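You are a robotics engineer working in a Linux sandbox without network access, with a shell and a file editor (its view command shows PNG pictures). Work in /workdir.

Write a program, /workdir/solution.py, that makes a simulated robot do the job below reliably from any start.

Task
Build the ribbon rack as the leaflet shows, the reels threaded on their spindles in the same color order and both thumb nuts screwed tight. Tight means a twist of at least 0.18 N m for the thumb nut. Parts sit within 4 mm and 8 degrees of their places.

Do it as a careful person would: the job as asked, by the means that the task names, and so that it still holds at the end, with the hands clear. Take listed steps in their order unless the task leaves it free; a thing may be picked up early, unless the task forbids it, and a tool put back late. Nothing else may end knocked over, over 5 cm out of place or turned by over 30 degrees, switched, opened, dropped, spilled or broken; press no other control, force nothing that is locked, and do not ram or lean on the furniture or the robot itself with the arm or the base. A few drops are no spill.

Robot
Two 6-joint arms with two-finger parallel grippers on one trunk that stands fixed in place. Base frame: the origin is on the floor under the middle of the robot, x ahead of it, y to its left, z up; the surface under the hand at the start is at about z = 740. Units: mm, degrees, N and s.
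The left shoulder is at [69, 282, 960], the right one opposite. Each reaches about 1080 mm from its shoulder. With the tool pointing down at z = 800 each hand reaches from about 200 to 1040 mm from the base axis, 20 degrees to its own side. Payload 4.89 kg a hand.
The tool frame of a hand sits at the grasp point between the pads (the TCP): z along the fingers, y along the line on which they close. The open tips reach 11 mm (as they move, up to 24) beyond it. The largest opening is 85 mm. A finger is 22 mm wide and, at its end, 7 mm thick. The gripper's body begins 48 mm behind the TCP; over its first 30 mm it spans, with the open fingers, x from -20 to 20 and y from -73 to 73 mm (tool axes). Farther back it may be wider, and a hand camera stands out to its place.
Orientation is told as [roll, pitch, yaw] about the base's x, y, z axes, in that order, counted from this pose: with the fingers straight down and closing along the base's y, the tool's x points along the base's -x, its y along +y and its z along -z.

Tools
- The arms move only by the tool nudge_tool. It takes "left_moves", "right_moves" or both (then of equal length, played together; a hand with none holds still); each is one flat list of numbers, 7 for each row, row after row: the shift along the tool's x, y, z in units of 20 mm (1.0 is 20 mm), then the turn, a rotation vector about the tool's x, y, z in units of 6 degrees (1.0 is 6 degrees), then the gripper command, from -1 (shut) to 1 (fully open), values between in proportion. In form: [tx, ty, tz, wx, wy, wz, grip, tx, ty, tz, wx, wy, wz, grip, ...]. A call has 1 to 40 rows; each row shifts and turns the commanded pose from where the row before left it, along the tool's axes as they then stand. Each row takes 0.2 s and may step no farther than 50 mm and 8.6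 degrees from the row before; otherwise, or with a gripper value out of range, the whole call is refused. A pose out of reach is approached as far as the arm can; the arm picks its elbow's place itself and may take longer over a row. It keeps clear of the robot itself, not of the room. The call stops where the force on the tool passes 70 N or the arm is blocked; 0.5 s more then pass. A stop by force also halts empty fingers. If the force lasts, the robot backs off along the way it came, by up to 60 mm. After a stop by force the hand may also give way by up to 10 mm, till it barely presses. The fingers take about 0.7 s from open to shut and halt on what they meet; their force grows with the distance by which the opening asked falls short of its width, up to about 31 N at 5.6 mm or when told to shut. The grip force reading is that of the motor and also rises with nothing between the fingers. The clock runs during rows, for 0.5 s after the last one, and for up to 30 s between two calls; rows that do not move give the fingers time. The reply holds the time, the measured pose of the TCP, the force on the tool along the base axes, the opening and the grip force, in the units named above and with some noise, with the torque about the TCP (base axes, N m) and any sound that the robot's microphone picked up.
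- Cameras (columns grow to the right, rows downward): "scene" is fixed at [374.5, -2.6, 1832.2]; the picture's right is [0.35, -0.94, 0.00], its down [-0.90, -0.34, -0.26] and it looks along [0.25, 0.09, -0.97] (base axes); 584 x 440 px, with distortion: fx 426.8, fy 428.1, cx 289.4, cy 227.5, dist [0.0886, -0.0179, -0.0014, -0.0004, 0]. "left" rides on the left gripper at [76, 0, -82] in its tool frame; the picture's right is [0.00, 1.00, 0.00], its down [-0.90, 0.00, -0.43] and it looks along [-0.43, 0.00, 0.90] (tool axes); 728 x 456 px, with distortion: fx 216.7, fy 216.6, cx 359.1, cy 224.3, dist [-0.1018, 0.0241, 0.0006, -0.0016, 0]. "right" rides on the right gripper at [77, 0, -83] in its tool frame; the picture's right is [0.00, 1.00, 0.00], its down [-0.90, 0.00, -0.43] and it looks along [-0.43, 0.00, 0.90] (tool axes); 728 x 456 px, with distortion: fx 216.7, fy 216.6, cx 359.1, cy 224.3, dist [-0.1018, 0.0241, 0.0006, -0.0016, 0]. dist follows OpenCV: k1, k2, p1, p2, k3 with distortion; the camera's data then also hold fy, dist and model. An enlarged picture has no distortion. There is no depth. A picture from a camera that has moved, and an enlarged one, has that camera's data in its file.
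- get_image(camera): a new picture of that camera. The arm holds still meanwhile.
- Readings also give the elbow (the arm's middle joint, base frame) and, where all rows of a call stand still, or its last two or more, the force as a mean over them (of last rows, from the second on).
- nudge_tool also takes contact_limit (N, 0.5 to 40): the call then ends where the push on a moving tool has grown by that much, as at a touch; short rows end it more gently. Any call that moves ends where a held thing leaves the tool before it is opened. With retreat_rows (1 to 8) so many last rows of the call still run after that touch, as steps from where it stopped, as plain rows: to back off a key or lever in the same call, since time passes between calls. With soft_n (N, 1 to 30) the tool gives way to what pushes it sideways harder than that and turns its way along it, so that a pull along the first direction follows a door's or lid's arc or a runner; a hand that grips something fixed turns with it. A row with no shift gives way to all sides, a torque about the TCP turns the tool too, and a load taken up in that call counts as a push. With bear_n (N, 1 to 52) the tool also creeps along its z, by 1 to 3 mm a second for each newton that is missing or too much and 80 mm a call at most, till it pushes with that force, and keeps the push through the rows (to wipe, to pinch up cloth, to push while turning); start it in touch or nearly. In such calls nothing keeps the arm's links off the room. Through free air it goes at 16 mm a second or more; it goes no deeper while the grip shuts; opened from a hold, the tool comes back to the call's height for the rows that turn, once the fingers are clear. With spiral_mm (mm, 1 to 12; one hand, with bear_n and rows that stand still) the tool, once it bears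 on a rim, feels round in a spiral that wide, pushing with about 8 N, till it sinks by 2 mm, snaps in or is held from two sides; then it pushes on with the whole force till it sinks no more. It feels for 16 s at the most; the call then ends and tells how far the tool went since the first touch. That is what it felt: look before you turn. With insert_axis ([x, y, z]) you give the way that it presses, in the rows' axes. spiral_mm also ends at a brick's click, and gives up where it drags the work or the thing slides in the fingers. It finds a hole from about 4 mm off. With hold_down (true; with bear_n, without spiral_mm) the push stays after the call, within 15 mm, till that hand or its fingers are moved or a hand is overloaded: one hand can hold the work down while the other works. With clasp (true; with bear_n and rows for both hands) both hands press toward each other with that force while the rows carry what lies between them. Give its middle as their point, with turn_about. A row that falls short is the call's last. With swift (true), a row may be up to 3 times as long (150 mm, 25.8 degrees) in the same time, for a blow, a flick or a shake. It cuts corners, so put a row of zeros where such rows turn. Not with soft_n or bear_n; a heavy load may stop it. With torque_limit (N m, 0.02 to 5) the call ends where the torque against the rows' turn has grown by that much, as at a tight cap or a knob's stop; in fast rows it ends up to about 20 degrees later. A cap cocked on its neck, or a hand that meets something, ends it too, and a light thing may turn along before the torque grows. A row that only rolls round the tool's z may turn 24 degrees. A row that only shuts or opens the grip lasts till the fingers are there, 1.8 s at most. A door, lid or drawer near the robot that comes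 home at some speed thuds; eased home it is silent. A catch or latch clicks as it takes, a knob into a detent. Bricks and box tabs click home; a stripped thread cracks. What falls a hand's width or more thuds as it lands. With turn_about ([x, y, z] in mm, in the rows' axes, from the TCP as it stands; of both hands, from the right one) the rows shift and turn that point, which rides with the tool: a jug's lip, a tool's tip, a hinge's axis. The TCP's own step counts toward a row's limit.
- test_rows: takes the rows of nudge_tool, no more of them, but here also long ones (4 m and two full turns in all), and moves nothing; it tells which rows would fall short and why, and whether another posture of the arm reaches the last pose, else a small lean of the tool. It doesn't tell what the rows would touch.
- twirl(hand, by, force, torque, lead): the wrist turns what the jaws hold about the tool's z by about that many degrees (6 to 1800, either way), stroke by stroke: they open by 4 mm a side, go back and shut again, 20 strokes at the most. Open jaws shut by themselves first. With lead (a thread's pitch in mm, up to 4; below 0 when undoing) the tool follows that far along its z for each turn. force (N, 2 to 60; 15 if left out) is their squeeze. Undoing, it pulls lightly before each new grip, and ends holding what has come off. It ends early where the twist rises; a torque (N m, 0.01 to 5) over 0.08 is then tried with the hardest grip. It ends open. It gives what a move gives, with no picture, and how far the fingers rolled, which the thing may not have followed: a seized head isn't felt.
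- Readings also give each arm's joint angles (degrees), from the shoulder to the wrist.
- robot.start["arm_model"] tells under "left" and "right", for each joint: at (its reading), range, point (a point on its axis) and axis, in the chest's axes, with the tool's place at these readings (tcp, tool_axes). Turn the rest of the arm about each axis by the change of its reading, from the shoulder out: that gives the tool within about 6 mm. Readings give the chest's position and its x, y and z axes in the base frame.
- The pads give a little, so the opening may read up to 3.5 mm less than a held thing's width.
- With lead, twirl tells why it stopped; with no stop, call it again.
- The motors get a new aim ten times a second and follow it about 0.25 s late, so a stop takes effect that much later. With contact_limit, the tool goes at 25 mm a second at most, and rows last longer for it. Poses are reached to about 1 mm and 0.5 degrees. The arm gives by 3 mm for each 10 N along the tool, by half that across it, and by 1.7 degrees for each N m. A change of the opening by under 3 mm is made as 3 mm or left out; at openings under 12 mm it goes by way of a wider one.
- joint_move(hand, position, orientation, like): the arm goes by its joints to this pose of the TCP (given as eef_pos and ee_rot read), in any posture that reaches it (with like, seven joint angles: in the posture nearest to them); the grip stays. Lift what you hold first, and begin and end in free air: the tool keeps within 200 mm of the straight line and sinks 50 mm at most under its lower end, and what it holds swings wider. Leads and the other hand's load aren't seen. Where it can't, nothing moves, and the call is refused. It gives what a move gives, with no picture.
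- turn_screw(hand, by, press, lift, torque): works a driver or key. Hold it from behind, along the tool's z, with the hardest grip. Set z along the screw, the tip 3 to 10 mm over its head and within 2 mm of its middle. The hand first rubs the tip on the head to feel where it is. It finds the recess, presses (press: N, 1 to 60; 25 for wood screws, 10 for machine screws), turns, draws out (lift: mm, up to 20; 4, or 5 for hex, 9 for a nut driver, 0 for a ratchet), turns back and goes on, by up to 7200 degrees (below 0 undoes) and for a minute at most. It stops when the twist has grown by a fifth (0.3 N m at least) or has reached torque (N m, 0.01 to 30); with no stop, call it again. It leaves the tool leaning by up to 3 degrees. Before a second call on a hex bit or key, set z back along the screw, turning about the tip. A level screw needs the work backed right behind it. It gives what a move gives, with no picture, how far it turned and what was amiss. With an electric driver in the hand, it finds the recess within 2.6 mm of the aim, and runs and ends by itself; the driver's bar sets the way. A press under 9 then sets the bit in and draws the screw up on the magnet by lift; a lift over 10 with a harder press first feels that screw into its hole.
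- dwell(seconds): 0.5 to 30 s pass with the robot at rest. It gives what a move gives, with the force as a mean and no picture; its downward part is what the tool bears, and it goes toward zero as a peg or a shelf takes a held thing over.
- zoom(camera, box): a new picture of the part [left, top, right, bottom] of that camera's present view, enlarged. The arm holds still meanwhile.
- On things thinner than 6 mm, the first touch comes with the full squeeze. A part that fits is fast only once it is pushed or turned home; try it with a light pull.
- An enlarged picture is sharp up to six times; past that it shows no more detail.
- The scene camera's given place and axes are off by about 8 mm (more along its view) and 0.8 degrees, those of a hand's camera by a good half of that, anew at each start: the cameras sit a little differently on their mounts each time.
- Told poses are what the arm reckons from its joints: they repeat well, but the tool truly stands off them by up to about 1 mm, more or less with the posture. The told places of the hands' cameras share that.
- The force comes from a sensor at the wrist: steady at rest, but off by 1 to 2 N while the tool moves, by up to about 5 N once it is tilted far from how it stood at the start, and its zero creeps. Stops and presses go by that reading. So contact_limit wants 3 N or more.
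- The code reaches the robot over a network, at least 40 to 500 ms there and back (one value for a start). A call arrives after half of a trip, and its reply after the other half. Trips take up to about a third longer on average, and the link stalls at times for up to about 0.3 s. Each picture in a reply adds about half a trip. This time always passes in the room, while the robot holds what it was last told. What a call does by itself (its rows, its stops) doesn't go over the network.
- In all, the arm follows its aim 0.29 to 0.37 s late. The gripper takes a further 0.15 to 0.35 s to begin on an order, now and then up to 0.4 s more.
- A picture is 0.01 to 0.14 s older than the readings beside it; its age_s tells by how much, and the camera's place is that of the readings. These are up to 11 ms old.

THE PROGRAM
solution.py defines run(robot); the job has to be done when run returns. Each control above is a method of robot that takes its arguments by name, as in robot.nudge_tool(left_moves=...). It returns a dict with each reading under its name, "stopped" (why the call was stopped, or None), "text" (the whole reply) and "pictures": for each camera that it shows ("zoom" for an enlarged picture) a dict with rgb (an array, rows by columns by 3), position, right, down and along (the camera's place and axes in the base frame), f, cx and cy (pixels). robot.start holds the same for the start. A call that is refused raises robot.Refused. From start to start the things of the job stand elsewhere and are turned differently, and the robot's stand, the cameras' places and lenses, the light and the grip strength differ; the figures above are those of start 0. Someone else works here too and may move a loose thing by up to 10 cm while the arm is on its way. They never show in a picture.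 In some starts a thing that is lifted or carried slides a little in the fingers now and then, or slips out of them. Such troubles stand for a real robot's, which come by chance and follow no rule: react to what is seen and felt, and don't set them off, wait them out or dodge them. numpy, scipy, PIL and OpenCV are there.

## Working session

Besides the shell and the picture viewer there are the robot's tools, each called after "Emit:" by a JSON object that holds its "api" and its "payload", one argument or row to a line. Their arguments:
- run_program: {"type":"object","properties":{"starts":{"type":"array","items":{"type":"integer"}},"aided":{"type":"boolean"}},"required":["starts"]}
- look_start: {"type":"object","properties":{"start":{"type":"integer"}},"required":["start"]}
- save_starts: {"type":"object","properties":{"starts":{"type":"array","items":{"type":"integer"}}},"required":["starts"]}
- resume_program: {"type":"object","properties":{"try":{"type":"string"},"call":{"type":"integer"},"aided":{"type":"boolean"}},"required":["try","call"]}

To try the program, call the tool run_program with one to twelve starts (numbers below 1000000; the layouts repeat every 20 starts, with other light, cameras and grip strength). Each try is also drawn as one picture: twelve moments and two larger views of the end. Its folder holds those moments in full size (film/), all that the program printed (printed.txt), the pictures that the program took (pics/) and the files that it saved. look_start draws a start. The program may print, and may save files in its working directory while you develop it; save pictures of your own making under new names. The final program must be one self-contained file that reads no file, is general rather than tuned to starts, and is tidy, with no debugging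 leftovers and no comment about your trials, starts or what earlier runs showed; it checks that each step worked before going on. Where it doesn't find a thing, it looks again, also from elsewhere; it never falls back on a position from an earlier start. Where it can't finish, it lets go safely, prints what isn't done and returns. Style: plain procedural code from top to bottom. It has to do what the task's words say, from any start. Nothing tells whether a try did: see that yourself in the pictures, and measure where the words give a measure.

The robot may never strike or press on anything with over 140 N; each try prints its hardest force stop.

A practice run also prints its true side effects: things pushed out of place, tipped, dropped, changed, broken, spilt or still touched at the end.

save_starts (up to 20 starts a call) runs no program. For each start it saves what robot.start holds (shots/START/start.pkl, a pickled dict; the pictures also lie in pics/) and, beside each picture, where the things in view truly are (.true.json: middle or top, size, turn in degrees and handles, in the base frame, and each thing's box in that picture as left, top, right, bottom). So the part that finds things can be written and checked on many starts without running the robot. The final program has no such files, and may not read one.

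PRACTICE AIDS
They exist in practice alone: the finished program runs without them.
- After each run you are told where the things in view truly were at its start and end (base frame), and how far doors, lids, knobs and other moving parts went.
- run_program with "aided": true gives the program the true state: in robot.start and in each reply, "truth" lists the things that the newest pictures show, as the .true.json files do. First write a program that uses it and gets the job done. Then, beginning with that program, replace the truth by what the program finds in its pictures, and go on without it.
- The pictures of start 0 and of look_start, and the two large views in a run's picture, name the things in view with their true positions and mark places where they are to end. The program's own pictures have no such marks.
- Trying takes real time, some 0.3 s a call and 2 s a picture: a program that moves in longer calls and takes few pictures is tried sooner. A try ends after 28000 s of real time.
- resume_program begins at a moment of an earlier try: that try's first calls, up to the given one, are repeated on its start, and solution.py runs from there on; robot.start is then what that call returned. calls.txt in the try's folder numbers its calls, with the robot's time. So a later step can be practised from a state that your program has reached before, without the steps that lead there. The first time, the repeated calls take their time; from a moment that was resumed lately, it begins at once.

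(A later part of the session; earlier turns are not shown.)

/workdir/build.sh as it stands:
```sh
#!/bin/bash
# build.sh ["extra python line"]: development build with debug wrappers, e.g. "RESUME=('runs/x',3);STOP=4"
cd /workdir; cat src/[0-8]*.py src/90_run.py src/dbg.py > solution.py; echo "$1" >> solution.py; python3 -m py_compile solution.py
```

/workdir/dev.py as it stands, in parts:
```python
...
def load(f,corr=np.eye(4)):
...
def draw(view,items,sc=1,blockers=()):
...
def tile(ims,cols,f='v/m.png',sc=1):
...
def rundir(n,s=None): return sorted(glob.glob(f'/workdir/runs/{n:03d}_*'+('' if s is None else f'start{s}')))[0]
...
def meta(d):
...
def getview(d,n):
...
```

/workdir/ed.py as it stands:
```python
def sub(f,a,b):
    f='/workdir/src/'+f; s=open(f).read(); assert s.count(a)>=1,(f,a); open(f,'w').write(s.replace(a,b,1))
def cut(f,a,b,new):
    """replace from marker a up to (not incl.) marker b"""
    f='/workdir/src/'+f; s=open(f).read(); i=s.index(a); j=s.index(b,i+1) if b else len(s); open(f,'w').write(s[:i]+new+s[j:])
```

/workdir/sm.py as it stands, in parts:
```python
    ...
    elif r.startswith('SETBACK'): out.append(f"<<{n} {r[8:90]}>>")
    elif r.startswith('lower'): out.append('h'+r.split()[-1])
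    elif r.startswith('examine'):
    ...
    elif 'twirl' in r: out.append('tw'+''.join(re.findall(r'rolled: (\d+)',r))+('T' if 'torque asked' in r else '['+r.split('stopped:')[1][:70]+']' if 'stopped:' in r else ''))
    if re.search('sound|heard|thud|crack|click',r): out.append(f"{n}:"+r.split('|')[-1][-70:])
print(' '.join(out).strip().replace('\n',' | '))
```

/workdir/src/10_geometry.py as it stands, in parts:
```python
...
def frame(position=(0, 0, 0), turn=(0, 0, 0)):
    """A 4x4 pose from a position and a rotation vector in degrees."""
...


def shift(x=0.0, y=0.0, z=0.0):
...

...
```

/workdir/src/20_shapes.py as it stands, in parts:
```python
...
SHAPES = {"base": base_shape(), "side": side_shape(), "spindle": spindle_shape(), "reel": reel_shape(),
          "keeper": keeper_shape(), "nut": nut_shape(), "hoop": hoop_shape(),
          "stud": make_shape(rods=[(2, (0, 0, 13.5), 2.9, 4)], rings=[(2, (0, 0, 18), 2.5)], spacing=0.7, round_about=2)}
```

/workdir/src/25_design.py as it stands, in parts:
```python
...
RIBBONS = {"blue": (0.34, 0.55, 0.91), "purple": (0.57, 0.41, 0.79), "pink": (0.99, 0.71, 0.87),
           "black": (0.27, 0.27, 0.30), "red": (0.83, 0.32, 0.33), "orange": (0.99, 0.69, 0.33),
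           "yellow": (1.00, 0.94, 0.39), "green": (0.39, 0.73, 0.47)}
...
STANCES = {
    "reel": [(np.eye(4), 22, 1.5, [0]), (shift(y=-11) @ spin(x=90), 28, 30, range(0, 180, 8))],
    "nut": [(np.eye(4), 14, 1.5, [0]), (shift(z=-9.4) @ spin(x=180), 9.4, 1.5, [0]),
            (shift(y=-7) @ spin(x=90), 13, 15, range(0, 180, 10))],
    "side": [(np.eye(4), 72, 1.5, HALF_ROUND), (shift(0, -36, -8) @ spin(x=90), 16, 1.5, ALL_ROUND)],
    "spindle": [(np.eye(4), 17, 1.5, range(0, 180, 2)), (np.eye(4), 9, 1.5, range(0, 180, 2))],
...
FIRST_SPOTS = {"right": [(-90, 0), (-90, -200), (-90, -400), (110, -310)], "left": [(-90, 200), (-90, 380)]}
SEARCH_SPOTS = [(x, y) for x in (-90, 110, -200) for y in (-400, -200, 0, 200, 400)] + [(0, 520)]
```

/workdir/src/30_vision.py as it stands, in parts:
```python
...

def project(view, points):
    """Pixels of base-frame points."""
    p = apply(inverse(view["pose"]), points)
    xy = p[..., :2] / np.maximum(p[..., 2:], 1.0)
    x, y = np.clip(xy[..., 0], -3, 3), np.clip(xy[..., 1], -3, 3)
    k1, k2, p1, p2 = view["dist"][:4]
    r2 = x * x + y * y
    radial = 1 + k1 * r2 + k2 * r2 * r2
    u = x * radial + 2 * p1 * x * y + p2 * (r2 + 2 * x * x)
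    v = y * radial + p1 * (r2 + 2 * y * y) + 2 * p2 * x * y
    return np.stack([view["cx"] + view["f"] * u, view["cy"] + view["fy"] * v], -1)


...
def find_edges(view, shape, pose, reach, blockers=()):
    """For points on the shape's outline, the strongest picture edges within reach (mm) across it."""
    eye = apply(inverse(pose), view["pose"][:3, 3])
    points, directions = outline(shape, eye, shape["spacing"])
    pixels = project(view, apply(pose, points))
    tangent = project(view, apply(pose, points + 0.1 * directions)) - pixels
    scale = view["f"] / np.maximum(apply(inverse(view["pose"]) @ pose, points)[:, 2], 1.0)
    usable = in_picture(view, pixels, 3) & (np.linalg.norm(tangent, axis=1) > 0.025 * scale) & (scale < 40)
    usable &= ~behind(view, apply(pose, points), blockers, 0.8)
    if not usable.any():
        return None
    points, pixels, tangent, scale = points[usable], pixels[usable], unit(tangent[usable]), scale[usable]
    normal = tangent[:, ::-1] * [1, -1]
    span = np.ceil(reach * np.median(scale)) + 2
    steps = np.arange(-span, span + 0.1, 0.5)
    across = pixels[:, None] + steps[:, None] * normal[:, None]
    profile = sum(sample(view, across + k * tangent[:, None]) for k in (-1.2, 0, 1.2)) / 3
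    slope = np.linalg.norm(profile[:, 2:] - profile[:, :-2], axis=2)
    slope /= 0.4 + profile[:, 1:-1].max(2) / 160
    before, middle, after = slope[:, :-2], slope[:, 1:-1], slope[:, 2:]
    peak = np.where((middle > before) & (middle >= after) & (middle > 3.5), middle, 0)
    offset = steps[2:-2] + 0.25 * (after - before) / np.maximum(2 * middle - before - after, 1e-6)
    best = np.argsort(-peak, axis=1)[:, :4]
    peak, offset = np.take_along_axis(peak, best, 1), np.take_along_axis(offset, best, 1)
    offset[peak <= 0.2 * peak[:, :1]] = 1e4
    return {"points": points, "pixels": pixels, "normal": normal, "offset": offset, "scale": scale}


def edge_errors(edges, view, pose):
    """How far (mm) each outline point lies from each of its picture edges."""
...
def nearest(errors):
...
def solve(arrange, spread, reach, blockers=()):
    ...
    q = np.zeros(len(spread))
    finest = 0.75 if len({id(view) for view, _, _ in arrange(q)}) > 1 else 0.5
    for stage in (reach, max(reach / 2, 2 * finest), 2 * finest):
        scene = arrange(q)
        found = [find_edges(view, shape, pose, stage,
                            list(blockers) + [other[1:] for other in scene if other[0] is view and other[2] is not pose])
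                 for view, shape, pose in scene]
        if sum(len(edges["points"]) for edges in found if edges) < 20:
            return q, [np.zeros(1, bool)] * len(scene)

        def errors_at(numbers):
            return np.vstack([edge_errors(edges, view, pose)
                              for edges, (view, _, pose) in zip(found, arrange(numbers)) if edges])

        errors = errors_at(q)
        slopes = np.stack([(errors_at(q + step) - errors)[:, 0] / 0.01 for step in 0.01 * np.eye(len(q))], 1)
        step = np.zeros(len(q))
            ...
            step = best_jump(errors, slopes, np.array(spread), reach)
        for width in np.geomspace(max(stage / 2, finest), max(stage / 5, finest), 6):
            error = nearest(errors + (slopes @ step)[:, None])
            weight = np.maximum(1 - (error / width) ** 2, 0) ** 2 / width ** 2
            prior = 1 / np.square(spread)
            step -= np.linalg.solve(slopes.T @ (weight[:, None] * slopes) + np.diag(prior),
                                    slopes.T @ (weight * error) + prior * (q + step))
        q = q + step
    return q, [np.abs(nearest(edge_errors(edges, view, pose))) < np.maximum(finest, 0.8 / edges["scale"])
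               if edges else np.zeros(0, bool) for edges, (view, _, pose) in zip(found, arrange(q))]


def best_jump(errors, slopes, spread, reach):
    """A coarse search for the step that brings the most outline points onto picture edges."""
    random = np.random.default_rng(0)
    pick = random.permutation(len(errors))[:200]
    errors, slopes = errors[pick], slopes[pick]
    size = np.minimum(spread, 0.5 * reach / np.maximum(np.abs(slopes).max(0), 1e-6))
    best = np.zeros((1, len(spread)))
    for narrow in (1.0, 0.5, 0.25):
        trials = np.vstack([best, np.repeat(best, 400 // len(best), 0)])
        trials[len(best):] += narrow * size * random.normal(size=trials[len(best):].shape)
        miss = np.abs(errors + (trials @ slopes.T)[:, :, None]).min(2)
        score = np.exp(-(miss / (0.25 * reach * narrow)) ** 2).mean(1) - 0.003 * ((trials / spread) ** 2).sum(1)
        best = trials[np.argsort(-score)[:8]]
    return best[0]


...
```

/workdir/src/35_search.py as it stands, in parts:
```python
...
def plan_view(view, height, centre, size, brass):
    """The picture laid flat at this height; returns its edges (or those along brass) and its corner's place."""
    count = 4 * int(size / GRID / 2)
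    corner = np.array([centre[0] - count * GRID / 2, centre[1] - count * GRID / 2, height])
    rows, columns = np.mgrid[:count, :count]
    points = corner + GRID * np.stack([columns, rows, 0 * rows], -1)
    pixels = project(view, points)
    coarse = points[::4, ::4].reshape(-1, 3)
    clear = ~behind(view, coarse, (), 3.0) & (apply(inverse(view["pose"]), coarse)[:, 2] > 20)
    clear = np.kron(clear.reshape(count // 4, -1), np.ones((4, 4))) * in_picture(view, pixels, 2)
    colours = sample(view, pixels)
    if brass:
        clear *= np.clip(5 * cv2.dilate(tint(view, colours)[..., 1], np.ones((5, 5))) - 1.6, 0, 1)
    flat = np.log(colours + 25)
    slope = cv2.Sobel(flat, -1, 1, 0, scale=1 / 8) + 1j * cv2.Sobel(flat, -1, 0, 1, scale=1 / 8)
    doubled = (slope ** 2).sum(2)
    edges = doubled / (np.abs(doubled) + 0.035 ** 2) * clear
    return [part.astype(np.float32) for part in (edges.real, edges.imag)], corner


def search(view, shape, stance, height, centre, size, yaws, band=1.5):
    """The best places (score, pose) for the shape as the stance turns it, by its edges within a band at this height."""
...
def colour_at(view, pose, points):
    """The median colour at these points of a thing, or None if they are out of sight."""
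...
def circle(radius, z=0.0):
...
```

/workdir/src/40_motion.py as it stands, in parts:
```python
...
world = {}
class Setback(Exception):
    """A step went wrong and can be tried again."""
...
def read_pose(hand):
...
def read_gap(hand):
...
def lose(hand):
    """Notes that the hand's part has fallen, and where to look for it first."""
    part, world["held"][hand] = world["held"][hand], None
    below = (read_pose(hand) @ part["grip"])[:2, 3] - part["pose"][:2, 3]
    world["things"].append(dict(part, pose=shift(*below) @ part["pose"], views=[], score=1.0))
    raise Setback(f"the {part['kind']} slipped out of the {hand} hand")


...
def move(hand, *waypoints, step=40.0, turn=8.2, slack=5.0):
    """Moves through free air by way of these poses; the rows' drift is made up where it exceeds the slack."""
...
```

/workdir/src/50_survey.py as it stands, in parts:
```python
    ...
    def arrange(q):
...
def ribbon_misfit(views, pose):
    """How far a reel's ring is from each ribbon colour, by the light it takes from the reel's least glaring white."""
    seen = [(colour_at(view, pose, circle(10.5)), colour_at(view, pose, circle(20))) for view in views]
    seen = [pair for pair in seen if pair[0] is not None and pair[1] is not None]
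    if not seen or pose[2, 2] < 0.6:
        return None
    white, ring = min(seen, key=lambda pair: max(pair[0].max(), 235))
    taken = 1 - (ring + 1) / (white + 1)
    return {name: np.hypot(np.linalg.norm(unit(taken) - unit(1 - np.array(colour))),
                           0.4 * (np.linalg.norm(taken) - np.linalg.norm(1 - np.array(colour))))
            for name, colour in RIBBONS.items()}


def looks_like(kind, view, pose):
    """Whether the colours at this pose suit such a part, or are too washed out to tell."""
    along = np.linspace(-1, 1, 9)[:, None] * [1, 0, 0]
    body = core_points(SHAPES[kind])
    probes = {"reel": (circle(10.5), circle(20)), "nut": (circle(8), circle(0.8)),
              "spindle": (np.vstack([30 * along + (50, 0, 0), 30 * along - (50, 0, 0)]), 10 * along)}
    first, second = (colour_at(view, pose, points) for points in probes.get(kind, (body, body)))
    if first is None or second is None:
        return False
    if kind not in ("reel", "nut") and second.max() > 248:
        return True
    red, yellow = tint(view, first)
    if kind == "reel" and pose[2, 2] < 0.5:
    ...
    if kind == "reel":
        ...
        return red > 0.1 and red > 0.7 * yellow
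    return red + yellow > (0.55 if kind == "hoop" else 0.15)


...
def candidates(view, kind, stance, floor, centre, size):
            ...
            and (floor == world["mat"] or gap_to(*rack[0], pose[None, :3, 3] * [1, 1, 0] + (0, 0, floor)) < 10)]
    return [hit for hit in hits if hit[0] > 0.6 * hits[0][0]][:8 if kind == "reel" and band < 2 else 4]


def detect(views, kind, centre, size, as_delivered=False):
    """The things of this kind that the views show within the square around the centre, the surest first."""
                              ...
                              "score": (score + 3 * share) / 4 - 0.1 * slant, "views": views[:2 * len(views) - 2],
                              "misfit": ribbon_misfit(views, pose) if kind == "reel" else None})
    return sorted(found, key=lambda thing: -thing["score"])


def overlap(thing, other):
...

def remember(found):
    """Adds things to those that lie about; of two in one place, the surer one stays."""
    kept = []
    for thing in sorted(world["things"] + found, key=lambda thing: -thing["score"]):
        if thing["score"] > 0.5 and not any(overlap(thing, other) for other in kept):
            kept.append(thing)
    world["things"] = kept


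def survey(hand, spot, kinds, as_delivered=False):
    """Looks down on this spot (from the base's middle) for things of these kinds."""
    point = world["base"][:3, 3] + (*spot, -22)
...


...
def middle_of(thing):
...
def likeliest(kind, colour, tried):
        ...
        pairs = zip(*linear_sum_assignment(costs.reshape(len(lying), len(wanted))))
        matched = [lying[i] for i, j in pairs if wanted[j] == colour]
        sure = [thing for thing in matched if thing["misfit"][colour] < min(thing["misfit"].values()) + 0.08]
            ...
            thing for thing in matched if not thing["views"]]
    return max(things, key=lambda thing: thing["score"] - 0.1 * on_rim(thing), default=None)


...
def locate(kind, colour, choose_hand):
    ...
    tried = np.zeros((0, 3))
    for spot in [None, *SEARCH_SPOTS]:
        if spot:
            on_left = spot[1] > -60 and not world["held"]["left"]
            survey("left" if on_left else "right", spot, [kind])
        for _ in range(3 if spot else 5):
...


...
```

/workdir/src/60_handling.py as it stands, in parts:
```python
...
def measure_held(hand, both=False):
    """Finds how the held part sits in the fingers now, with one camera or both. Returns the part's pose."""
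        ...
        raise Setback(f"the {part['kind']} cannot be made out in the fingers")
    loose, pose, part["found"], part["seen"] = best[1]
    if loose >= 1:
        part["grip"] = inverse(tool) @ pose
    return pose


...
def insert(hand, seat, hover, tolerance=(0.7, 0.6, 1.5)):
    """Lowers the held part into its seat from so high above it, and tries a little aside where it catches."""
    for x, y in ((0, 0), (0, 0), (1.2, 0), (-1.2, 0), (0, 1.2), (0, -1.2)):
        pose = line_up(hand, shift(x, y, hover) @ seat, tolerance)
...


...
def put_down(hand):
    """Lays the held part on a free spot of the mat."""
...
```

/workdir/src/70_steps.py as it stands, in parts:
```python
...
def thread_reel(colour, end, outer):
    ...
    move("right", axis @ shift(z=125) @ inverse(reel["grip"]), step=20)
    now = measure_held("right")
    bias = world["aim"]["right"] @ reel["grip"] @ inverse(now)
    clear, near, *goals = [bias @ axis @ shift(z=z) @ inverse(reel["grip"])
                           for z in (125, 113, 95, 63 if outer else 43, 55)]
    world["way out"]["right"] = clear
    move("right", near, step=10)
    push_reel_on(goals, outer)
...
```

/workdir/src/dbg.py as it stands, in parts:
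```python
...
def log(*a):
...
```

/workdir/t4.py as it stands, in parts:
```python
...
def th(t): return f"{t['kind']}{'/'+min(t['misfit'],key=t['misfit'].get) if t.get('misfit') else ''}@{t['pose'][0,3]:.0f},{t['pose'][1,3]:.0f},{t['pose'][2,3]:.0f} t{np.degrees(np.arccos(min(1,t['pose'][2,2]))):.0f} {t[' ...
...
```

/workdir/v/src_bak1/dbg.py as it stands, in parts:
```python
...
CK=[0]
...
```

View /workdir/v/m.png

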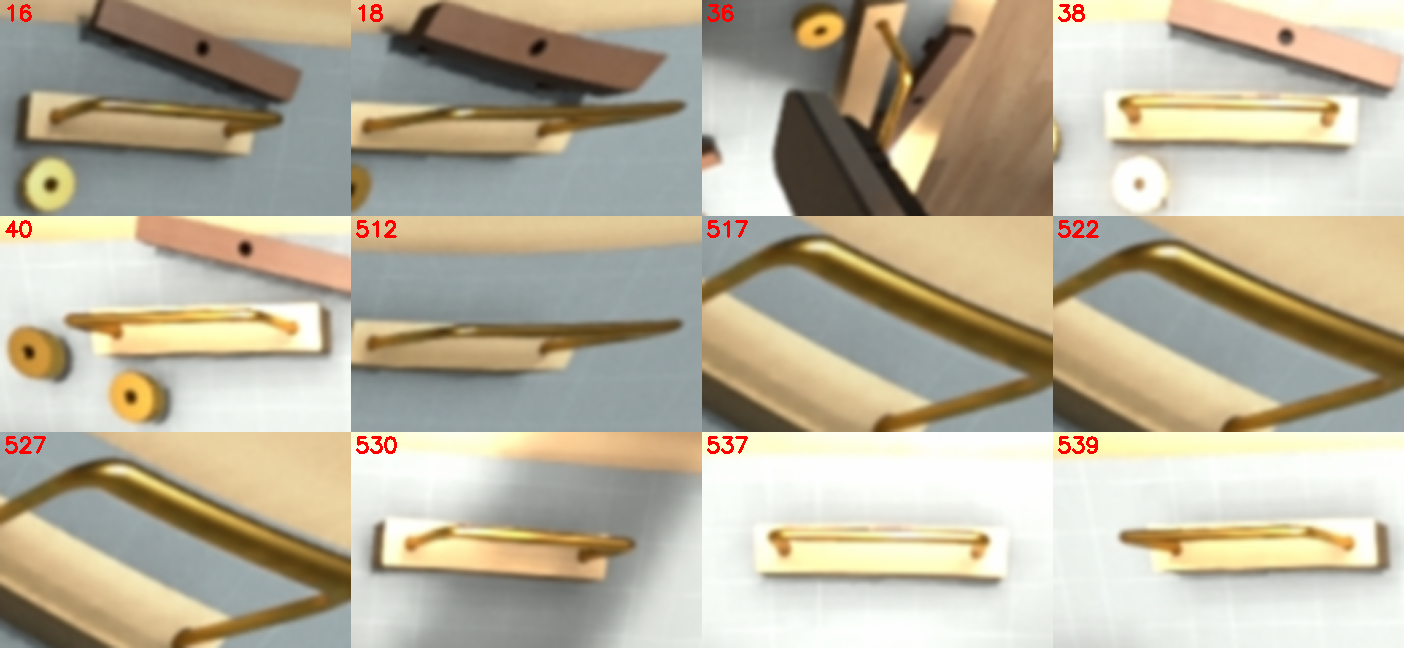

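```bash
cd /workdir && cat > e1.py <<'E'
from ed import *
sub('30_vision.py','''    return {"points": points, "pixels": pixels, "normal": normal, "offset": offset, "scale": scale}''',
'''    return {"points": points, "pixels": pixels, "normal": normal, "offset": offset, "scale": scale,
            "washed out": profile[:, np.abs(steps) <= 2].min(axis=(1, 2)) > WASHED_OUT}''')
cut('30_vision.py','    return q, [np.abs(nearest(edge_errors(edges, view, pose)))','def best_jump','''    return q, [agreement(edges, view, pose, finest) if edges else np.zeros(0)
               for edges, (view, _, pose) in zip(found, arrange(q))]


def agreement(edges, view, pose, tolerance):
    """For each outline point, 1 if it lies on a picture edge, else 0; part of 1 where glare hides any edge."""
    on_edge = np.abs(nearest(edge_errors(edges, view, pose))) < np.maximum(tolerance, 0.8 / edges["scale"])
    return np.maximum(on_edge, 0.7 * edges["washed out"])


''')
sub('30_vision.py','[np.zeros(1, bool)] * len(scene)','[np.zeros(1)] * len(scene)')
sub('30_vision.py','def project(','WASHED_OUT = 222\n\n\ndef project(')
sub('50_survey.py','''    if kind not in ("reel", "nut") and second.max() > 248:''','''    if second.min() > WASHED_OUT or kind not in ("reel", "nut") and second.max() > 248:''')
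sub('50_survey.py','if hit[0] > 0.6 * hits[0][0]][:8 if kind == "reel" and band < 2 else 4]','if hit[0] > 0.5 * hits[0][0]][:10 if kind in ("reel", "hoop") and band < 2 else 4]')
sub('50_survey.py','    if not seen or pose[2, 2] < 0.6:\n','    if not seen:\n')
sub('50_survey.py','ribbon_misfit(views, pose) if kind == "reel" else None','ribbon_misfit(views, pose) if kind == "reel" and pose[2, 2] > 0.6 else None')
cut('50_survey.py','        matched = [lying[i]','    return max(things, key','''        things = [lying[i] for i, j in pairs if wanted[j] == colour] or [t for t in things if not t["misfit"]]
''')
sub('50_survey.py','''    for spot in [None, *SEARCH_SPOTS]:
        if spot:
            on_left = spot[1] > -60 and not world["held"]["left"]
            survey("left" if on_left else "right", spot, [kind])''','''    left_free = not world["held"]["left"]
    for spot in [None] + [spot for spot in SEARCH_SPOTS if left_free or spot[1] <= 200]:
        if spot:
            survey("left" if left_free and spot[1] > -60 else "right", spot, [kind])''')
sub('60_handling.py','''    loose, pose, part["found"], part["seen"] = best[1]
''','''    loose, pose, part["found"], part["seen"] = best[1]
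    if part["kind"] == "reel":
        part["misfit"] = ribbon_misfit(views, pose)
''')
sub('60_handling.py','((0, 0), (0, 0), (1.2, 0), (-1.2, 0), (0, 1.2), (0, -1.2))','((0, 0), (0, 0), (0, 0.9), (0, -0.9), (1.1, 0), (-1.1, 0))')
sub('70_steps.py','''    now = measure_held("right")
''','''    now = measure_held("right")
    if reel["misfit"] and min(reel["misfit"], key=reel["misfit"].get) != colour:
        move("right", lookout, step=25)
        put_down("right")
        raise Setback(f"the reel in the hand is not {colour}")
''')
E
python3 e1.py; cat > t10.py <<'E'
from dev import *
from t4 import th
import time
d=rundir(31,41)
world.update(pickle.load(open(d+'/ck9.pkl','rb')))
b=world['base'][:3,3]
for n,spot,ad in ((16,(-90,0),1),(38,(-90,200),1),(40,(-90,380),1),(530,(-90,0),0),(537,(-90,200),0),(539,(-90,400),0)):
    t=time.time(); print(n,[th(x) for x in detect([getview(d,n)],'hoop',b+(spot[0]-30,spot[1],-22),250,ad)][:3],round(time.time()-t,1))
d=rundir(31,15)
world.update(pickle.load(open(d+'/ck3.pkl','rb')))
b=world['base'][:3,3]
for n,spot,ad in ((16,(-90,0),1),(38,(-90,200),1),(162,(-90,0),0),(184,(-200,0),0),(186,(-200,200),0)):
    v=getview(d,n); print(colour_at(v,frame((472,105,768)),circle(20)),end=' ')
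    t=time.time(); print(n,[th(x) for x in detect([v],'reel',b+(spot[0]-30,spot[1],-22),250,ad)],round(time.time()-t,1))
E
python3 t10.py
cat > t13.py <<'E'
import dev,re
from dev import *
order=['purple','blue','pink','black','orange','red','yellow','green']
SH={"purple":(0.49,0.32,0.76),"blue":(0.26,0.45,0.87),"pink":(0.98,0.62,0.80),"black":(0.20,0.20,0.21),"orange":(0.95,0.54,0.19),"red":(0.81,0.24,0.27),"yellow":(0.98,0.86,0.25),"green":(0.28,0.64,0.36)}
OLD=dict(RIBBONS); data={'hand':[],'table':[]}
for d in [rundir(27),rundir(28,40)]+[rundir(31,s) for s in (15,208,41,44)]:
    L=open(d+'/log.txt').read().split('\n'); ns=[int(re.match(r'\[(\d+)',l)[1]) for l in L if 'measure_held right reel' in l]
    for k,n in enumerate(ns):
        f=max([m for m in meta(d) if m[0]=='fit' and m[1]==[n]],key=lambda m:m[5]); data['hand'].append((order[k],[getview(d,n)],f[4]))
    for l in L:
        m=re.match(r"\[(\d+) .*examine right reel.*-> \('reel/(\w+)",l)
        if m:
            f=max([x for x in meta(d) if x[0]=='fit' and x[1][0]==int(m[1]) and len(x[1])==2],key=lambda m:m[5]); data['table'].append((m[2],[getview(d,n) for n in f[1]],f[4]))
for w in (0,0.5,0.75,1):
    dev.RIBBONS.update({c:tuple(np.round((1-w)*np.array(OLD[c])+w*np.array(SH[c]),2)) for c in SH})
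    for name,D in data.items():
        mg={}
        for c,vs,P in D:
            m=ribbon_misfit(vs,P); mg.setdefault(c,[]).append(min(v for k,v in m.items() if k!=c)-m[c])
        print(w,name,' '.join(f'{c[:4]} {min(v):.2f}' for c,v in sorted(mg.items())))
E
python3 t13.py
```

```text
16 ['hoop@531,135,799 t0 0.64/0.64'] 1.6
38 [] 1.4
40 [] 1.5
530 ['hoop@530,140,799 t0 0.72/0.74'] 3.7
537 [] 3.6
539 ['hoop@526,138,791 t0 0.73/0.75'] 2.7
[241.74 239.31 251.34] 16 ['reel/orange@519,-117,770 t0 0.85/0.89', 'reel/pink@474,104,770 t0 0.53/0.54'] 0.2
[254.57 248.   253.68] 38 ['reel/pink@472,105,769 t11 0.56/0.62'] 0.2
[249.95 247.35 254.33] 162 ['reel/orange@519,-117,770 t0 0.84/0.88', 'reel/pink@474,104,770 t0 0.54/0.56'] 3.9
[254.36 251.94 254.36] 184 ['reel/orange@518,-117,770 t0 0.80/0.81', 'reel/pink@471,106,770 t0 0.56/0.58'] 3.8
[248.14 236.82 251.97] 186 ['reel/pink@470,106,770 t0 0.51/0.53'] 3.8
0 hand blac 0.30 blue 0.21 gree 0.16 oran 0.12 pink 0.13 purp 0.26 red 0.34 yell 0.02
0 table blac 0.32 blue 0.33 gree 0.28 oran 0.24 pink 0.41 purp 0.30 red 0.32 yell 0.25
0.5 hand blac 0.29 blue 0.23 gree 0.21 oran 0.19 pink 0.17 purp 0.25 red 0.33 yell 0.11
0.5 table blac 0.27 blue 0.30 gree 0.31 oran 0.26 pink 0.39 purp 0.28 red 0.27 yell 0.31
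0.75 hand blac 0.27 blue 0.24 gree 0.23 oran 0.22 pink 0.19 purp 0.24 red 0.30 yell 0.16
0.75 table blac 0.24 blue 0.29 gree 0.30 oran 0.21 pink 0.38 purp 0.27 red 0.24 yell 0.31
1 hand blac 0.24 blue 0.25 gree 0.24 oran 0.24 pink 0.21 purp 0.23 red 0.28 yell 0.19
1 table blac 0.22 blue 0.27 gree 0.29 oran 0.17 pink 0.38 purp 0.25 red 0.21 yell 0.32
```

```bash
cd /workdir && python3 - <<'E'
from ed import *
import numpy as np,re
SH={"purple":(0.49,0.32,0.76),"blue":(0.26,0.45,0.87),"pink":(0.98,0.62,0.80),"black":(0.20,0.20,0.21),"orange":(0.95,0.54,0.19),"red":(0.81,0.24,0.27),"yellow":(0.98,0.86,0.25),"green":(0.28,0.64,0.36)}
s=open('src/25_design.py').read()
for c in SH:
    m=re.search(r'"%s": \((0\.\d+|1\.00), (0\.\d+), (0\.\d+)\)'%c,s); v=0.25*np.array([float(x) for x in m.groups()])+0.75*np.array(SH[c])
    s=s.replace(m[0],'"%s": (%.2f, %.2f, %.2f)'%(c,*v))
open('src/25_design.py','w').write(s)
sub('30_vision.py','np.abs(steps) <= 2].min','np.abs(steps) <= 1].min')
E
python3 t10.py | tail -5; cat > t14.py <<'E'
from dev import *
d=rundir(31,41)
world.update(pickle.load(open(d+'/ck9.pkl','rb'))); world['built']={}
b=world['base'][:3,3]; ims=[]
for n,spot in ((40,(-90,380)),(38,(-90,200))):
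    v=getview(d,n); c=b+(spot[0]-30,spot[1],-22)
    att,h,band,yaws=STANCES['hoop'][0]
    hits=search(v,SHAPES['hoop'],att,world['mat']+h,c[:2],250,yaws,band)
    print(n,len(hits),[(round(float(s),2),*P[:2,3].astype(int).tolist(),bool(looks_like('hoop',v,P))) for s,P in hits[:16]])
    ims.append(draw(v,[(SHAPES['hoop'],P) for s,P in hits[:25]]))
tile(ims,2)
E
python3 t14.py
```

```text
[241.74 239.31 251.34] 16 ['reel/orange@519,-117,770 t0 0.85/0.89', 'reel/pink@474,104,770 t0 0.56/0.59'] 0.2
[254.57 248.   253.68] 38 ['reel/pink@472,105,769 t11 0.69/0.79'] 0.1
[249.95 247.35 254.33] 162 ['reel/orange@519,-117,770 t0 0.84/0.88', 'reel/pink@474,104,770 t0 0.59/0.63'] 3.6
[254.36 251.94 254.36] 184 ['reel/orange@518,-117,770 t0 0.80/0.81', 'reel/pink@471,105,763 t4 0.68/0.74'] 3.9
[248.14 236.82 251.97] 186 ['reel/pink@470,106,770 t0 0.58/0.62'] 3.7
40 3 [(0.85, 529, 147, False), (0.75, 527, 128, False), (0.26, 540, 227, False)]
38 4 [(0.62, 674, 28, False), (0.61, 660, 28, False), (0.29, 671, -92, True), (0.27, 527, 138, False)]
```

View /workdir/v/m.png

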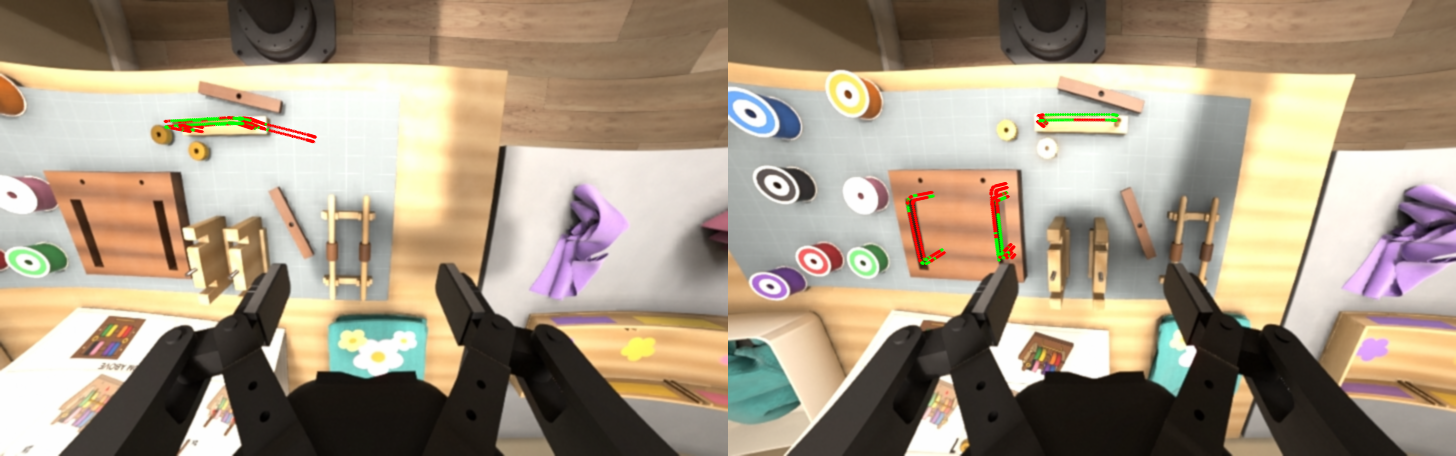

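```bash
cd /workdir && python3 - <<'E'
from ed import *
sub('35_search.py','- 1.6, 0, 1)','- 1.6, 0.55, 1)')
sub('35_search.py','returns its edges (or those along brass) and','returns its edges (weaker off brass, if asked) and')
sub('50_survey.py','return red + yellow > (0.55 if kind == "hoop" else 0.15)','return red + yellow > (0.3 if kind == "hoop" else 0.15)')
sub('50_survey.py','''"nut": (circle(8), circle(0.8)),''','''"nut": (circle(8), circle(0.8)), "hoop": (35 * along,) * 2,''')
sub('50_survey.py','[:10 if kind in ("reel", "hoop") and band < 2 else 4]','[:10 if kind == "reel" and band < 2 else 4]')
E
python3 t10.py | head -6; cat > t15.py <<'E'
# first-survey detection over recorded runs, against the truth
from dev import *
from t4 import th
from multiprocessing import Pool
import json,sys
NAMES={'side':'slotted side','spindle':'spindle','reel':'ribbon reel','keeper':'keeper strip','hoop':'guide hoop'}
def go(d):
    world.clear(); world.update(pickle.load(open(d+'/ck1.pkl','rb'))); world['things']=[]
    s=int(d.split('start')[1]); T={}
    for f in glob.glob(f'shots/{s%20}/pics/*.true.json'):
        t=json.load(open(f)); t=t['things'] if isinstance(t,dict) else t
        for x in t: T[(x['name'],tuple(np.round(x['centre'])))]=1
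    ns=[m[1] for m in meta(d) if m[0]=='view' and m[2]['f']<230 and m[1]>0][:8]
    for h,n in (('right',ns[0]),('left',ns[5])):
        world['mat colour'][h]=np.log(5+colour_at(getview(d,n),world['base'],np.vstack([circle(r,-22)[8:29] for r in (125,137,150)])))
    for n,spot in zip(ns[1:5]+ns[6:],FIRST_SPOTS['right']+FIRST_SPOTS['left']):
        v=getview(d,n); remember([t for k in STANCES for t in detect([v],k,world['base'][:3,3]+(spot[0]-30,spot[1],-22),250,True)])
    out=[]; used=set()
    for k,name in NAMES.items():
        sc=[]
        for (nm,c) in T:
            if nm!=name: continue
            m=[t for t in world['things'] if t['kind']==k and np.linalg.norm(middle_of(t)[:2]-c[:2])<15]
            sc.append(m[0]['score'] if m else 0); used|={id(t) for t in m}
        out.append(f"{k[:3]} {min(sc):.2f}")
    return d[-7:]+' '+' '.join(out)+' | '+', '.join(f"{t['kind'][:3]} {t['score']:.2f}" for t in world['things'] if id(t) not in used)
if __name__=='__main__':
    with Pool(2) as P:
        for r in P.imap(go,[rundir(25),rundir(27),rundir(28,40)]+sorted(glob.glob('/workdir/runs/03[1-9]*'))): print(r)
E
time python3 t15.py
```

```text
16 ['hoop@531,135,799 t0 0.64/0.64'] 2.0
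38 [] 1.9
40 ['hoop@526,137,791 t0 0.78/0.83', 'hoop@526,129,791 t6 0.76/0.82', 'hoop@621,516,791 t0 0.49/0.54'] 1.9
530 ['hoop@530,140,799 t0 0.72/0.74', 'hoop@466,68,799 t0 0.49/0.54'] 3.8
537 ['hoop@675,-62,815 t5 0.67/0.81', 'hoop@465,51,799 t0 0.48/0.54'] 4.3
539 ['hoop@526,138,791 t0 0.73/0.76', 'hoop@630,514,799 t0 0.48/0.52', 'hoop@678,514,799 t0 0.47/0.52'] 2.9
start23 sid 0.63 spi 0.74 ree 0.00 kee 0.00 hoo 0.82 | nut 0.83, nut 0.82, nut 0.73, nut 0.72, kee 0.59, spi 0.59, hoo 0.51
start43 sid 0.68 spi 0.00 ree 0.00 kee 0.00 hoo 0.79 | nut 0.86, nut 0.70, hoo 0.60, kee 0.53, nut 0.53
start40 sid 0.61 spi 0.74 ree 0.75 kee 0.77 hoo 0.75 | nut 0.72, nut 0.67, kee 0.58, kee 0.51
start15 sid 0.66 spi 0.73 ree 0.60 kee 0.83 hoo 0.87 | nut 0.85, nut 0.80, kee 0.68, hoo 0.62, hoo 0.62, nut 0.51, hoo 0.51, hoo 0.51, hoo 0.51, spi 0.50
tart208 sid 0.59 spi 0.75 ree 0.70 kee 0.73 hoo 0.75 | nut 0.83, nut 0.72, hoo 0.52
start41 sid 0.71 spi 0.78 ree 0.80 kee 0.85 hoo 0.77 | nut 0.76, nut 0.75, nut 0.71, hoo 0.66, kee 0.63, hoo 0.55, spi 0.53, hoo 0.52
start44 sid 0.69 spi 0.72 ree 0.76 kee 0.88 hoo 0.80 | nut 0.77, nut 0.75, hoo 0.60, kee 0.56, hoo 0.52, hoo 0.51
real	2m13.183s
user	3m46.817s
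sys	0m4.977s
```

```bash
cd /workdir && python3 - <<'E'
from ed import *
cut('50_survey.py','def remember(','def survey','''def remember(found):
    """Adds things to those that lie about; one gives way to a surer one of its kind, or a much surer other one."""
    kept = []
    for thing in sorted(world["things"] + found, key=lambda thing: -thing["score"]):
        rivals = [other for other in kept if other["kind"] == thing["kind"] or other["score"] > thing["score"] + 0.12]
        if thing["score"] > 0.5 and not any(overlap(thing, other) for other in rivals):
            kept.append(thing)
    world["things"] = kept


''')
E
for f in runs/*/log.txt; do awk -v f=$f '/\] pick /{t=$2; k=$5} /SETBACK.*slipped/{print f,$1,t,$2,$5,k}' $f; done | sed 's/runs.//; s/.log.txt//'
```

```text
012_start11 [154 243s] 289s] reel reel/blue@591,-65,771
013_start11 [337 653s] 655s] keeper keeper@631,345,760
015_start3 [179 346s] 355s] reel reel/black@801,-541,766
016_start3 [98 189s] 190s] keeper keeper@721,95,763
031_start44 [78 174s] 179s] side side@625,114,820
031_start44 [218 435s] 440s] reel reel/black@557,-412,770
```

```bash
cd /workdir && cat >> src/dbg.py <<'E'

DROP={}; DR={}
_play=play; _rows_for=rows_for
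def rows_for(hand,poses):
    r=_rows_for(hand,poses)
    if DR.pop('now',None):
        x=r[hand+'_moves']; g=min(1,(read_gap(hand)+14)/42.5-1)
        for k in range(max(0,len(poses)-3),len(poses)): x[7*k+6]=g
    return r
def play(hand,poses,**o):
    part=world['held'][hand]
    if DROP and part and not o and len(poses)>3 and part['kind'] in DROP:
        rng=DR.setdefault('rng',np.random.default_rng(int(abs(world['base'][0,3])*1000)))
        p,lo,hi=DROP[part['kind']]; key=(part['kind'],CK[0],len(world['threaded']) if part['kind']=='reel' else 0)
        if key not in DR: DR[key]=rng.integers(lo,hi) if rng.random()<p else 1e9
        k=DR[key]; DR[key]-=len(poses)
        if k<len(poses):
            DR[key]=1e9; k=int(min(max(k,0)+4,40)); DR['now']=1; log('FORCED DROP',part['kind'],list(part['reels']))
            gap,part['gap']=part['gap'],0; _play(hand,poses[:k]); part['gap']=gap
            log('  dropped at',read_pose(hand)[:3,3]-world['base'][:3,3]); _play(hand,[world['aim'][hand]]); _play(hand,[world['aim'][hand]]*3)
    return _play(hand,poses,**o)
E
python3 - <<'E'
from ed import *
sub('40_motion.py','''    world["things"].append(dict(part, pose=shift(*below) @ part["pose"], views=[], score=1.0))
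''','''    world["things"].append(dict(part, pose=shift(*below) @ part["pose"], views=[], score=1.0))
    world["threaded"] = [colour for colour in world["threaded"] if colour not in part["reels"]]
''')
s=open('sm.py').read()
s=s.replace("    elif r.startswith('lower')","    elif r.startswith('dropped at'): out.append('DROP'+''.join(f'{float(x):+.0f}' for x in r[12:-1].split()))\n    elif r.startswith('lower')")
s=s.replace("""out.append(f"{n}:"+r.split('|')[-1][-70:])""","""out.append('('+re.search('thud|crack|click|sound',r)[0]+')')""")
s=s.replace("print(' '.join(out).strip()","print(re.sub(r'(S )+S',lambda m:f'S*{m[0].count(\"S\")}',' '.join(out)).replace(' slipped out of the','').strip()")
open('sm.py','w').write(s)
E
./build.sh "DROP={k:(0.12 if k=='reel' else 0.4,3,45) for k in STANCES};MAXSET=24;LIMIT=1300"
```

```text
(no output)
```

Emit:
{"api": "run_program", "payload": {
  "starts": [202,206,209,213],
  "aided": true
}}

```text
start 202: the program ran to its end; ended at 906 s after 314 calls; force stops 0; side effects: none; picture: runs/032_start202/film.png
truly, at the start (base frame, mm): rack base middle [735.0, -50.0, 759.0], turned -90.0 degrees; slotted side middle [775.0, 105.0, 793.0], turned -90.0 degrees; keeper strip middle [637.0, 147.0, 756.0], turned 2.0 degrees; slotted side middle [775.0, 165.0, 793.0], turned -90.0 degrees; keeper strip middle [628.0, 351.0, 756.0], turned -153.0 degrees; spindle middle [765.0, 286.0, 765.0], turned 90.0 degrees; ribbon reel middle [864.0, -315.0, 759.0], turned -178.0 degrees; ribbon reel middle [586.0, -187.0, 759.0], turned -32.0 degrees; ribbon reel middle [628.0, -286.0, 759.0], turned 51.0 degrees; ribbon reel middle [800.0, -230.0, 759.0], turned -90.0 degrees; spindle middle [765.0,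 336.0, 765.0], turned 90.0 degrees; ribbon reel middle [571.0, -395.0, 759.0], turned 42.0 degrees; ribbon reel middle [781.0, -377.0, 759.0], turned -47.0 degrees; ribbon reel middle [715.0, -204.0, 759.0], turned -80.0 degrees; ribbon reel middle [735.0, -492.0, 757.0], turned 12.0 degrees; guide hoop middle [585.0, 135.0, 774.0], turned -90.0 degrees
truly, at the end (base frame, mm): rack base middle [735.0, -50.0, 759.0], turned -90.0 degrees; slotted side middle [748.0, -119.0, 797.0], turned -90.0 degrees; keeper strip middle [637.0, 147.0, 756.0], turned 2.0 degrees; slotted side middle [749.0, 19.0, 797.0], turned -90.0 degrees; keeper strip middle [628.0, 351.0, 756.0], turned -153.0 degrees; spindle middle [765.0, 286.0, 765.0], turned 90.0 degrees; ribbon reel middle [864.0, -315.0, 759.0], turned -178.0 degrees; ribbon reel middle [586.0, -187.0, 759.0], turned -32.0 degrees; ribbon reel middle [628.0, -286.0, 759.0], turned 51.0 degrees; ribbon reel middle [800.0, -230.0, 759.0], turned -90.0 degrees; spindle middle [765.0, 336.0, 765.0], turned 90.0 degrees; ribbon reel middle [571.0, -395.0, 759.0], turned 42.0 degrees; ribbon reel middle [781.0, -377.0, 759.0], turned -47.0 degrees; ribbon reel middle [715.0, -204.0, 759.0], turned -80.0 degrees; ribbon reel middle [735.0, -492.0, 757.0], turned 12.0 degrees; guide hoop middle [585.0, 135.0, 774.0], turned -90.0 degrees
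limit')
                                    ^^^^^^^^^^^^^^^^^^^^^^^^^^^^^^^
RuntimeError: dev limit

start 206: the program ran to its end; ended at 1555 s after 574 calls; force stops 0; side effects: none; picture: runs/032_start206/film.png
truly, at the start (base frame, mm): rack base middle [635.0, 0.0, 759.0], turned -90.0 degrees; slotted side middle [675.0, 155.0, 793.0], turned -90.0 degrees; keeper strip middle [669.0, 429.0, 756.0], turned -80.0 degrees; slotted side middle [675.0, 215.0, 793.0], turned -90.0 degrees; keeper strip middle [438.0, 238.0, 756.0], turned -167.0 degrees; spindle middle [665.0, 336.0, 765.0], turned 90.0 degrees; ribbon reel middle [752.0, -279.0, 759.0], turned 60.0 degrees; ribbon reel middle [425.0, -112.0, 757.0], turned 55.0 degrees; ribbon reel middle [519.0, -380.0, 759.0], turned 159.0 degrees; ribbon reel middle [732.0, -195.0, 759.0], turned -90.0 degrees; spindle middle [665.0, 386.0, 765.0], turned 90.0 degrees; ribbon reel middle [607.0, -350.0, 759.0], turned -71.0 degrees; ribbon reel middle [485.0, -202.0, 759.0], turned 72.0 degrees; ribbon reel middle [583.0, -158.0, 759.0], turned 14.0 degrees; ribbon reel middle [605.0, -258.0, 759.0], turned -75.0 degrees; guide hoop middle [485.0, 185.0, 774.0], turned -90.0 degrees
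truly, at the end (base frame, mm): rack base middle [635.0, 0.0, 759.0], turned -90.0 degrees; slotted side middle [649.0, -69.0, 797.0], turned -90.0 degrees; keeper strip middle [648.0, 70.0, 825.0], turned -90.0 degrees; slotted side middle [649.0, 69.0, 797.0], turned -90.0 degrees; keeper strip middle [649.0, -69.0, 825.0], turned 90.0 degrees; spindle middle [685.0, -2.0, 805.0], turned 180.0 degrees; ribbon reel middle [613.0, 47.0, 803.0], turned 0.0 degrees; ribbon reel middle [614.0, 24.0, 803.0], turned 0.0 degrees; ribbon reel middle [613.0, -26.0, 803.0], turned 180.0 degrees; ribbon reel middle [613.0, -48.0, 803.0], turned 0.0 degrees; spindle middle [613.0, -1.0, 805.0], turned 180.0 degrees; ribbon reel middle [685.0, 45.0, 803.0], turned 180.0 degrees; ribbon reel middle [685.0, 23.0, 803.0], turned 0.0 degrees; ribbon reel middle [685.0, -27.0, 803.0], turned 180.0 degrees; ribbon reel middle [685.0, -49.0, 803.0], turned 0.0 degrees; guide hoop middle [563.0, 1.0, 778.0], turned -90.0 degrees
The ribbon rack is built.

start 209: the program ran to its end; ended at 922 s after 420 calls; force stops 0; side effects: none; picture: runs/032_start209/film.png
truly, at the start (base frame, mm): rack base middle [635.0, 50.0, 759.0], turned -90.0 degrees; slotted side middle [675.0, 205.0, 793.0], turned -90.0 degrees; keeper strip middle [465.0, 423.0, 756.0], turned -18.0 degrees; slotted side middle [675.0, 265.0, 793.0], turned -90.0 degrees; keeper strip middle [530.0, 395.0, 756.0], turned 0.0 degrees; spindle middle [665.0, 386.0, 765.0], turned 90.0 degrees; ribbon reel middle [725.0, -222.0, 759.0], turned 127.0 degrees; ribbon reel middle [457.0, -105.0, 759.0], turned 47.0 degrees; ribbon reel middle [617.0, -310.0, 759.0], turned -94.0 degrees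; ribbon reel middle [700.0, -130.0, 759.0], turned -90.0 degrees; spindle middle [665.0, 436.0, 765.0], turned 90.0 degrees; ribbon reel middle [489.0, -323.0, 759.0], turned 122.0 degrees; ribbon reel middle [746.0, -372.0, 759.0], turned 169.0 degrees; ribbon reel middle [475.0, 43.0, 759.0], turned -112.0 degrees; ribbon reel middle [443.0, -204.0, 759.0], turned -87.0 degrees; guide hoop middle [485.0, 235.0, 774.0], turned -90.0 degrees
truly, at the end (base frame, mm): rack base middle [635.0, 50.0, 759.0], turned -90.0 degrees; slotted side middle [649.0, 119.0, 797.0], turned -90.0 degrees; keeper strip middle [465.0, 423.0, 756.0], turned -18.0 degrees; slotted side middle [648.0, -19.0, 797.0], turned 90.0 degrees; keeper strip middle [530.0, 395.0, 756.0], turned 0.0 degrees; spindle middle [581.0, 310.0, 757.0], turned -83.0 degrees; ribbon reel middle [725.0, -222.0, 759.0], turned 127.0 degrees; ribbon reel middle [457.0, -105.0, 759.0], turned 47.0 degrees; ribbon reel middle [617.0, -310.0, 759.0], turned -94.0 degrees; ribbon reel middle [700.0, -130.0, 759.0], turned -90.0 degrees; spindle middle [684.0, 51.0, 805.0], turned -180.0 degrees; ribbon reel middle [684.0, 98.0, 803.0], turned 0.0 degrees; ribbon reel middle [684.0, 76.0, 803.0], turned 0.0 degrees; ribbon reel middle [684.0, 26.0, 803.0], turned 0.0 degrees; ribbon reel middle [684.0, 4.0, 803.0], turned 0.0 degrees; guide hoop middle [485.0, 235.0, 774.0], turned -90.0 degrees
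Stopped, as the fingers met something on the way to the spindle. Not done: the front spindle, the right keeper strip, the left keeper strip, the right thumb nut, the left thumb nut, the guide hoop.

start 213: the program ran to its end; ended at 2750 s after 1121 calls; force stops 0; side effects: none; picture: runs/032_start213/film.png
truly, at the start (base frame, mm): rack base middle [735.0, 50.0, 759.0], turned -90.0 degrees; slotted side middle [775.0, 205.0, 793.0], turned -90.0 degrees; keeper strip middle [542.0, 288.0, 756.0], turned -175.0 degrees; slotted side middle [775.0, 265.0, 793.0], turned -90.0 degrees; keeper strip middle [535.0, 478.0, 752.0], turned 9.0 degrees; spindle middle [765.0, 386.0, 765.0], turned 90.0 degrees; ribbon reel middle [881.0, -231.0, 756.0], turned 106.0 degrees; ribbon reel middle [710.0, -352.0, 759.0], turned -19.0 degrees; ribbon reel middle [694.0, -231.0, 759.0], turned -33.0 degrees; ribbon reel middle [785.0, -151.0, 759.0], turned 87.0 degrees; spindle middle [765.0, 436.0, 765.0], turned 90.0 degrees; ribbon reel middle [524.0, -126.0, 757.0], turned -93.0 degrees; ribbon reel middle [816.0, -350.0, 759.0], turned -79.0 degrees; ribbon reel middle [681.0, -125.0, 759.0], turned 33.0 degrees; ribbon reel middle [582.0, -322.0, 759.0], turned -34.0 degrees; guide hoop middle [585.0, 235.0, 774.0], turned -90.0 degrees
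truly, at the end (base frame, mm): rack base middle [735.0, 50.0, 759.0], turned -90.0 degrees; slotted side middle [749.0, -19.0, 797.0], turned -90.0 degrees; keeper strip middle [749.0, -19.0, 825.0], turned -90.0 degrees; slotted side middle [749.0, 119.0, 797.0], turned -90.0 degrees; keeper strip middle [780.0, 111.0, 830.0], turned -72.0 degrees; spindle middle [785.0, 50.0, 805.0], turned 180.0 degrees; ribbon reel middle [713.0, 99.0, 803.0], turned 0.0 degrees; ribbon reel middle [713.0, 76.0, 803.0], turned 179.0 degrees; ribbon reel middle [713.0, 26.0, 803.0], turned 0.0 degrees; ribbon reel middle [712.0, 4.0, 803.0], turned 180.0 degrees; spindle middle [713.0, 51.0, 805.0], turned 180.0 degrees; ribbon reel middle [785.0, 97.0, 803.0], turned 180.0 degrees; ribbon reel middle [785.0, 75.0, 803.0], turned 179.0 degrees; ribbon reel middle [785.0, 25.0, 803.0], turned -180.0 degrees; ribbon reel middle [785.0, 3.0, 803.0], turned 0.0 degrees; guide hoop middle [585.0, 235.0, 774.0], turned -90.0 degrees
Stopped, as the right hand did not get there: stopped in row 7 (right hand): the arm was blocked (forearm on something outside); the commanded pose is now the measured one. Not done: the left keeper strip, the right thumb nut, the left thumb nut, the guide hoop.
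```

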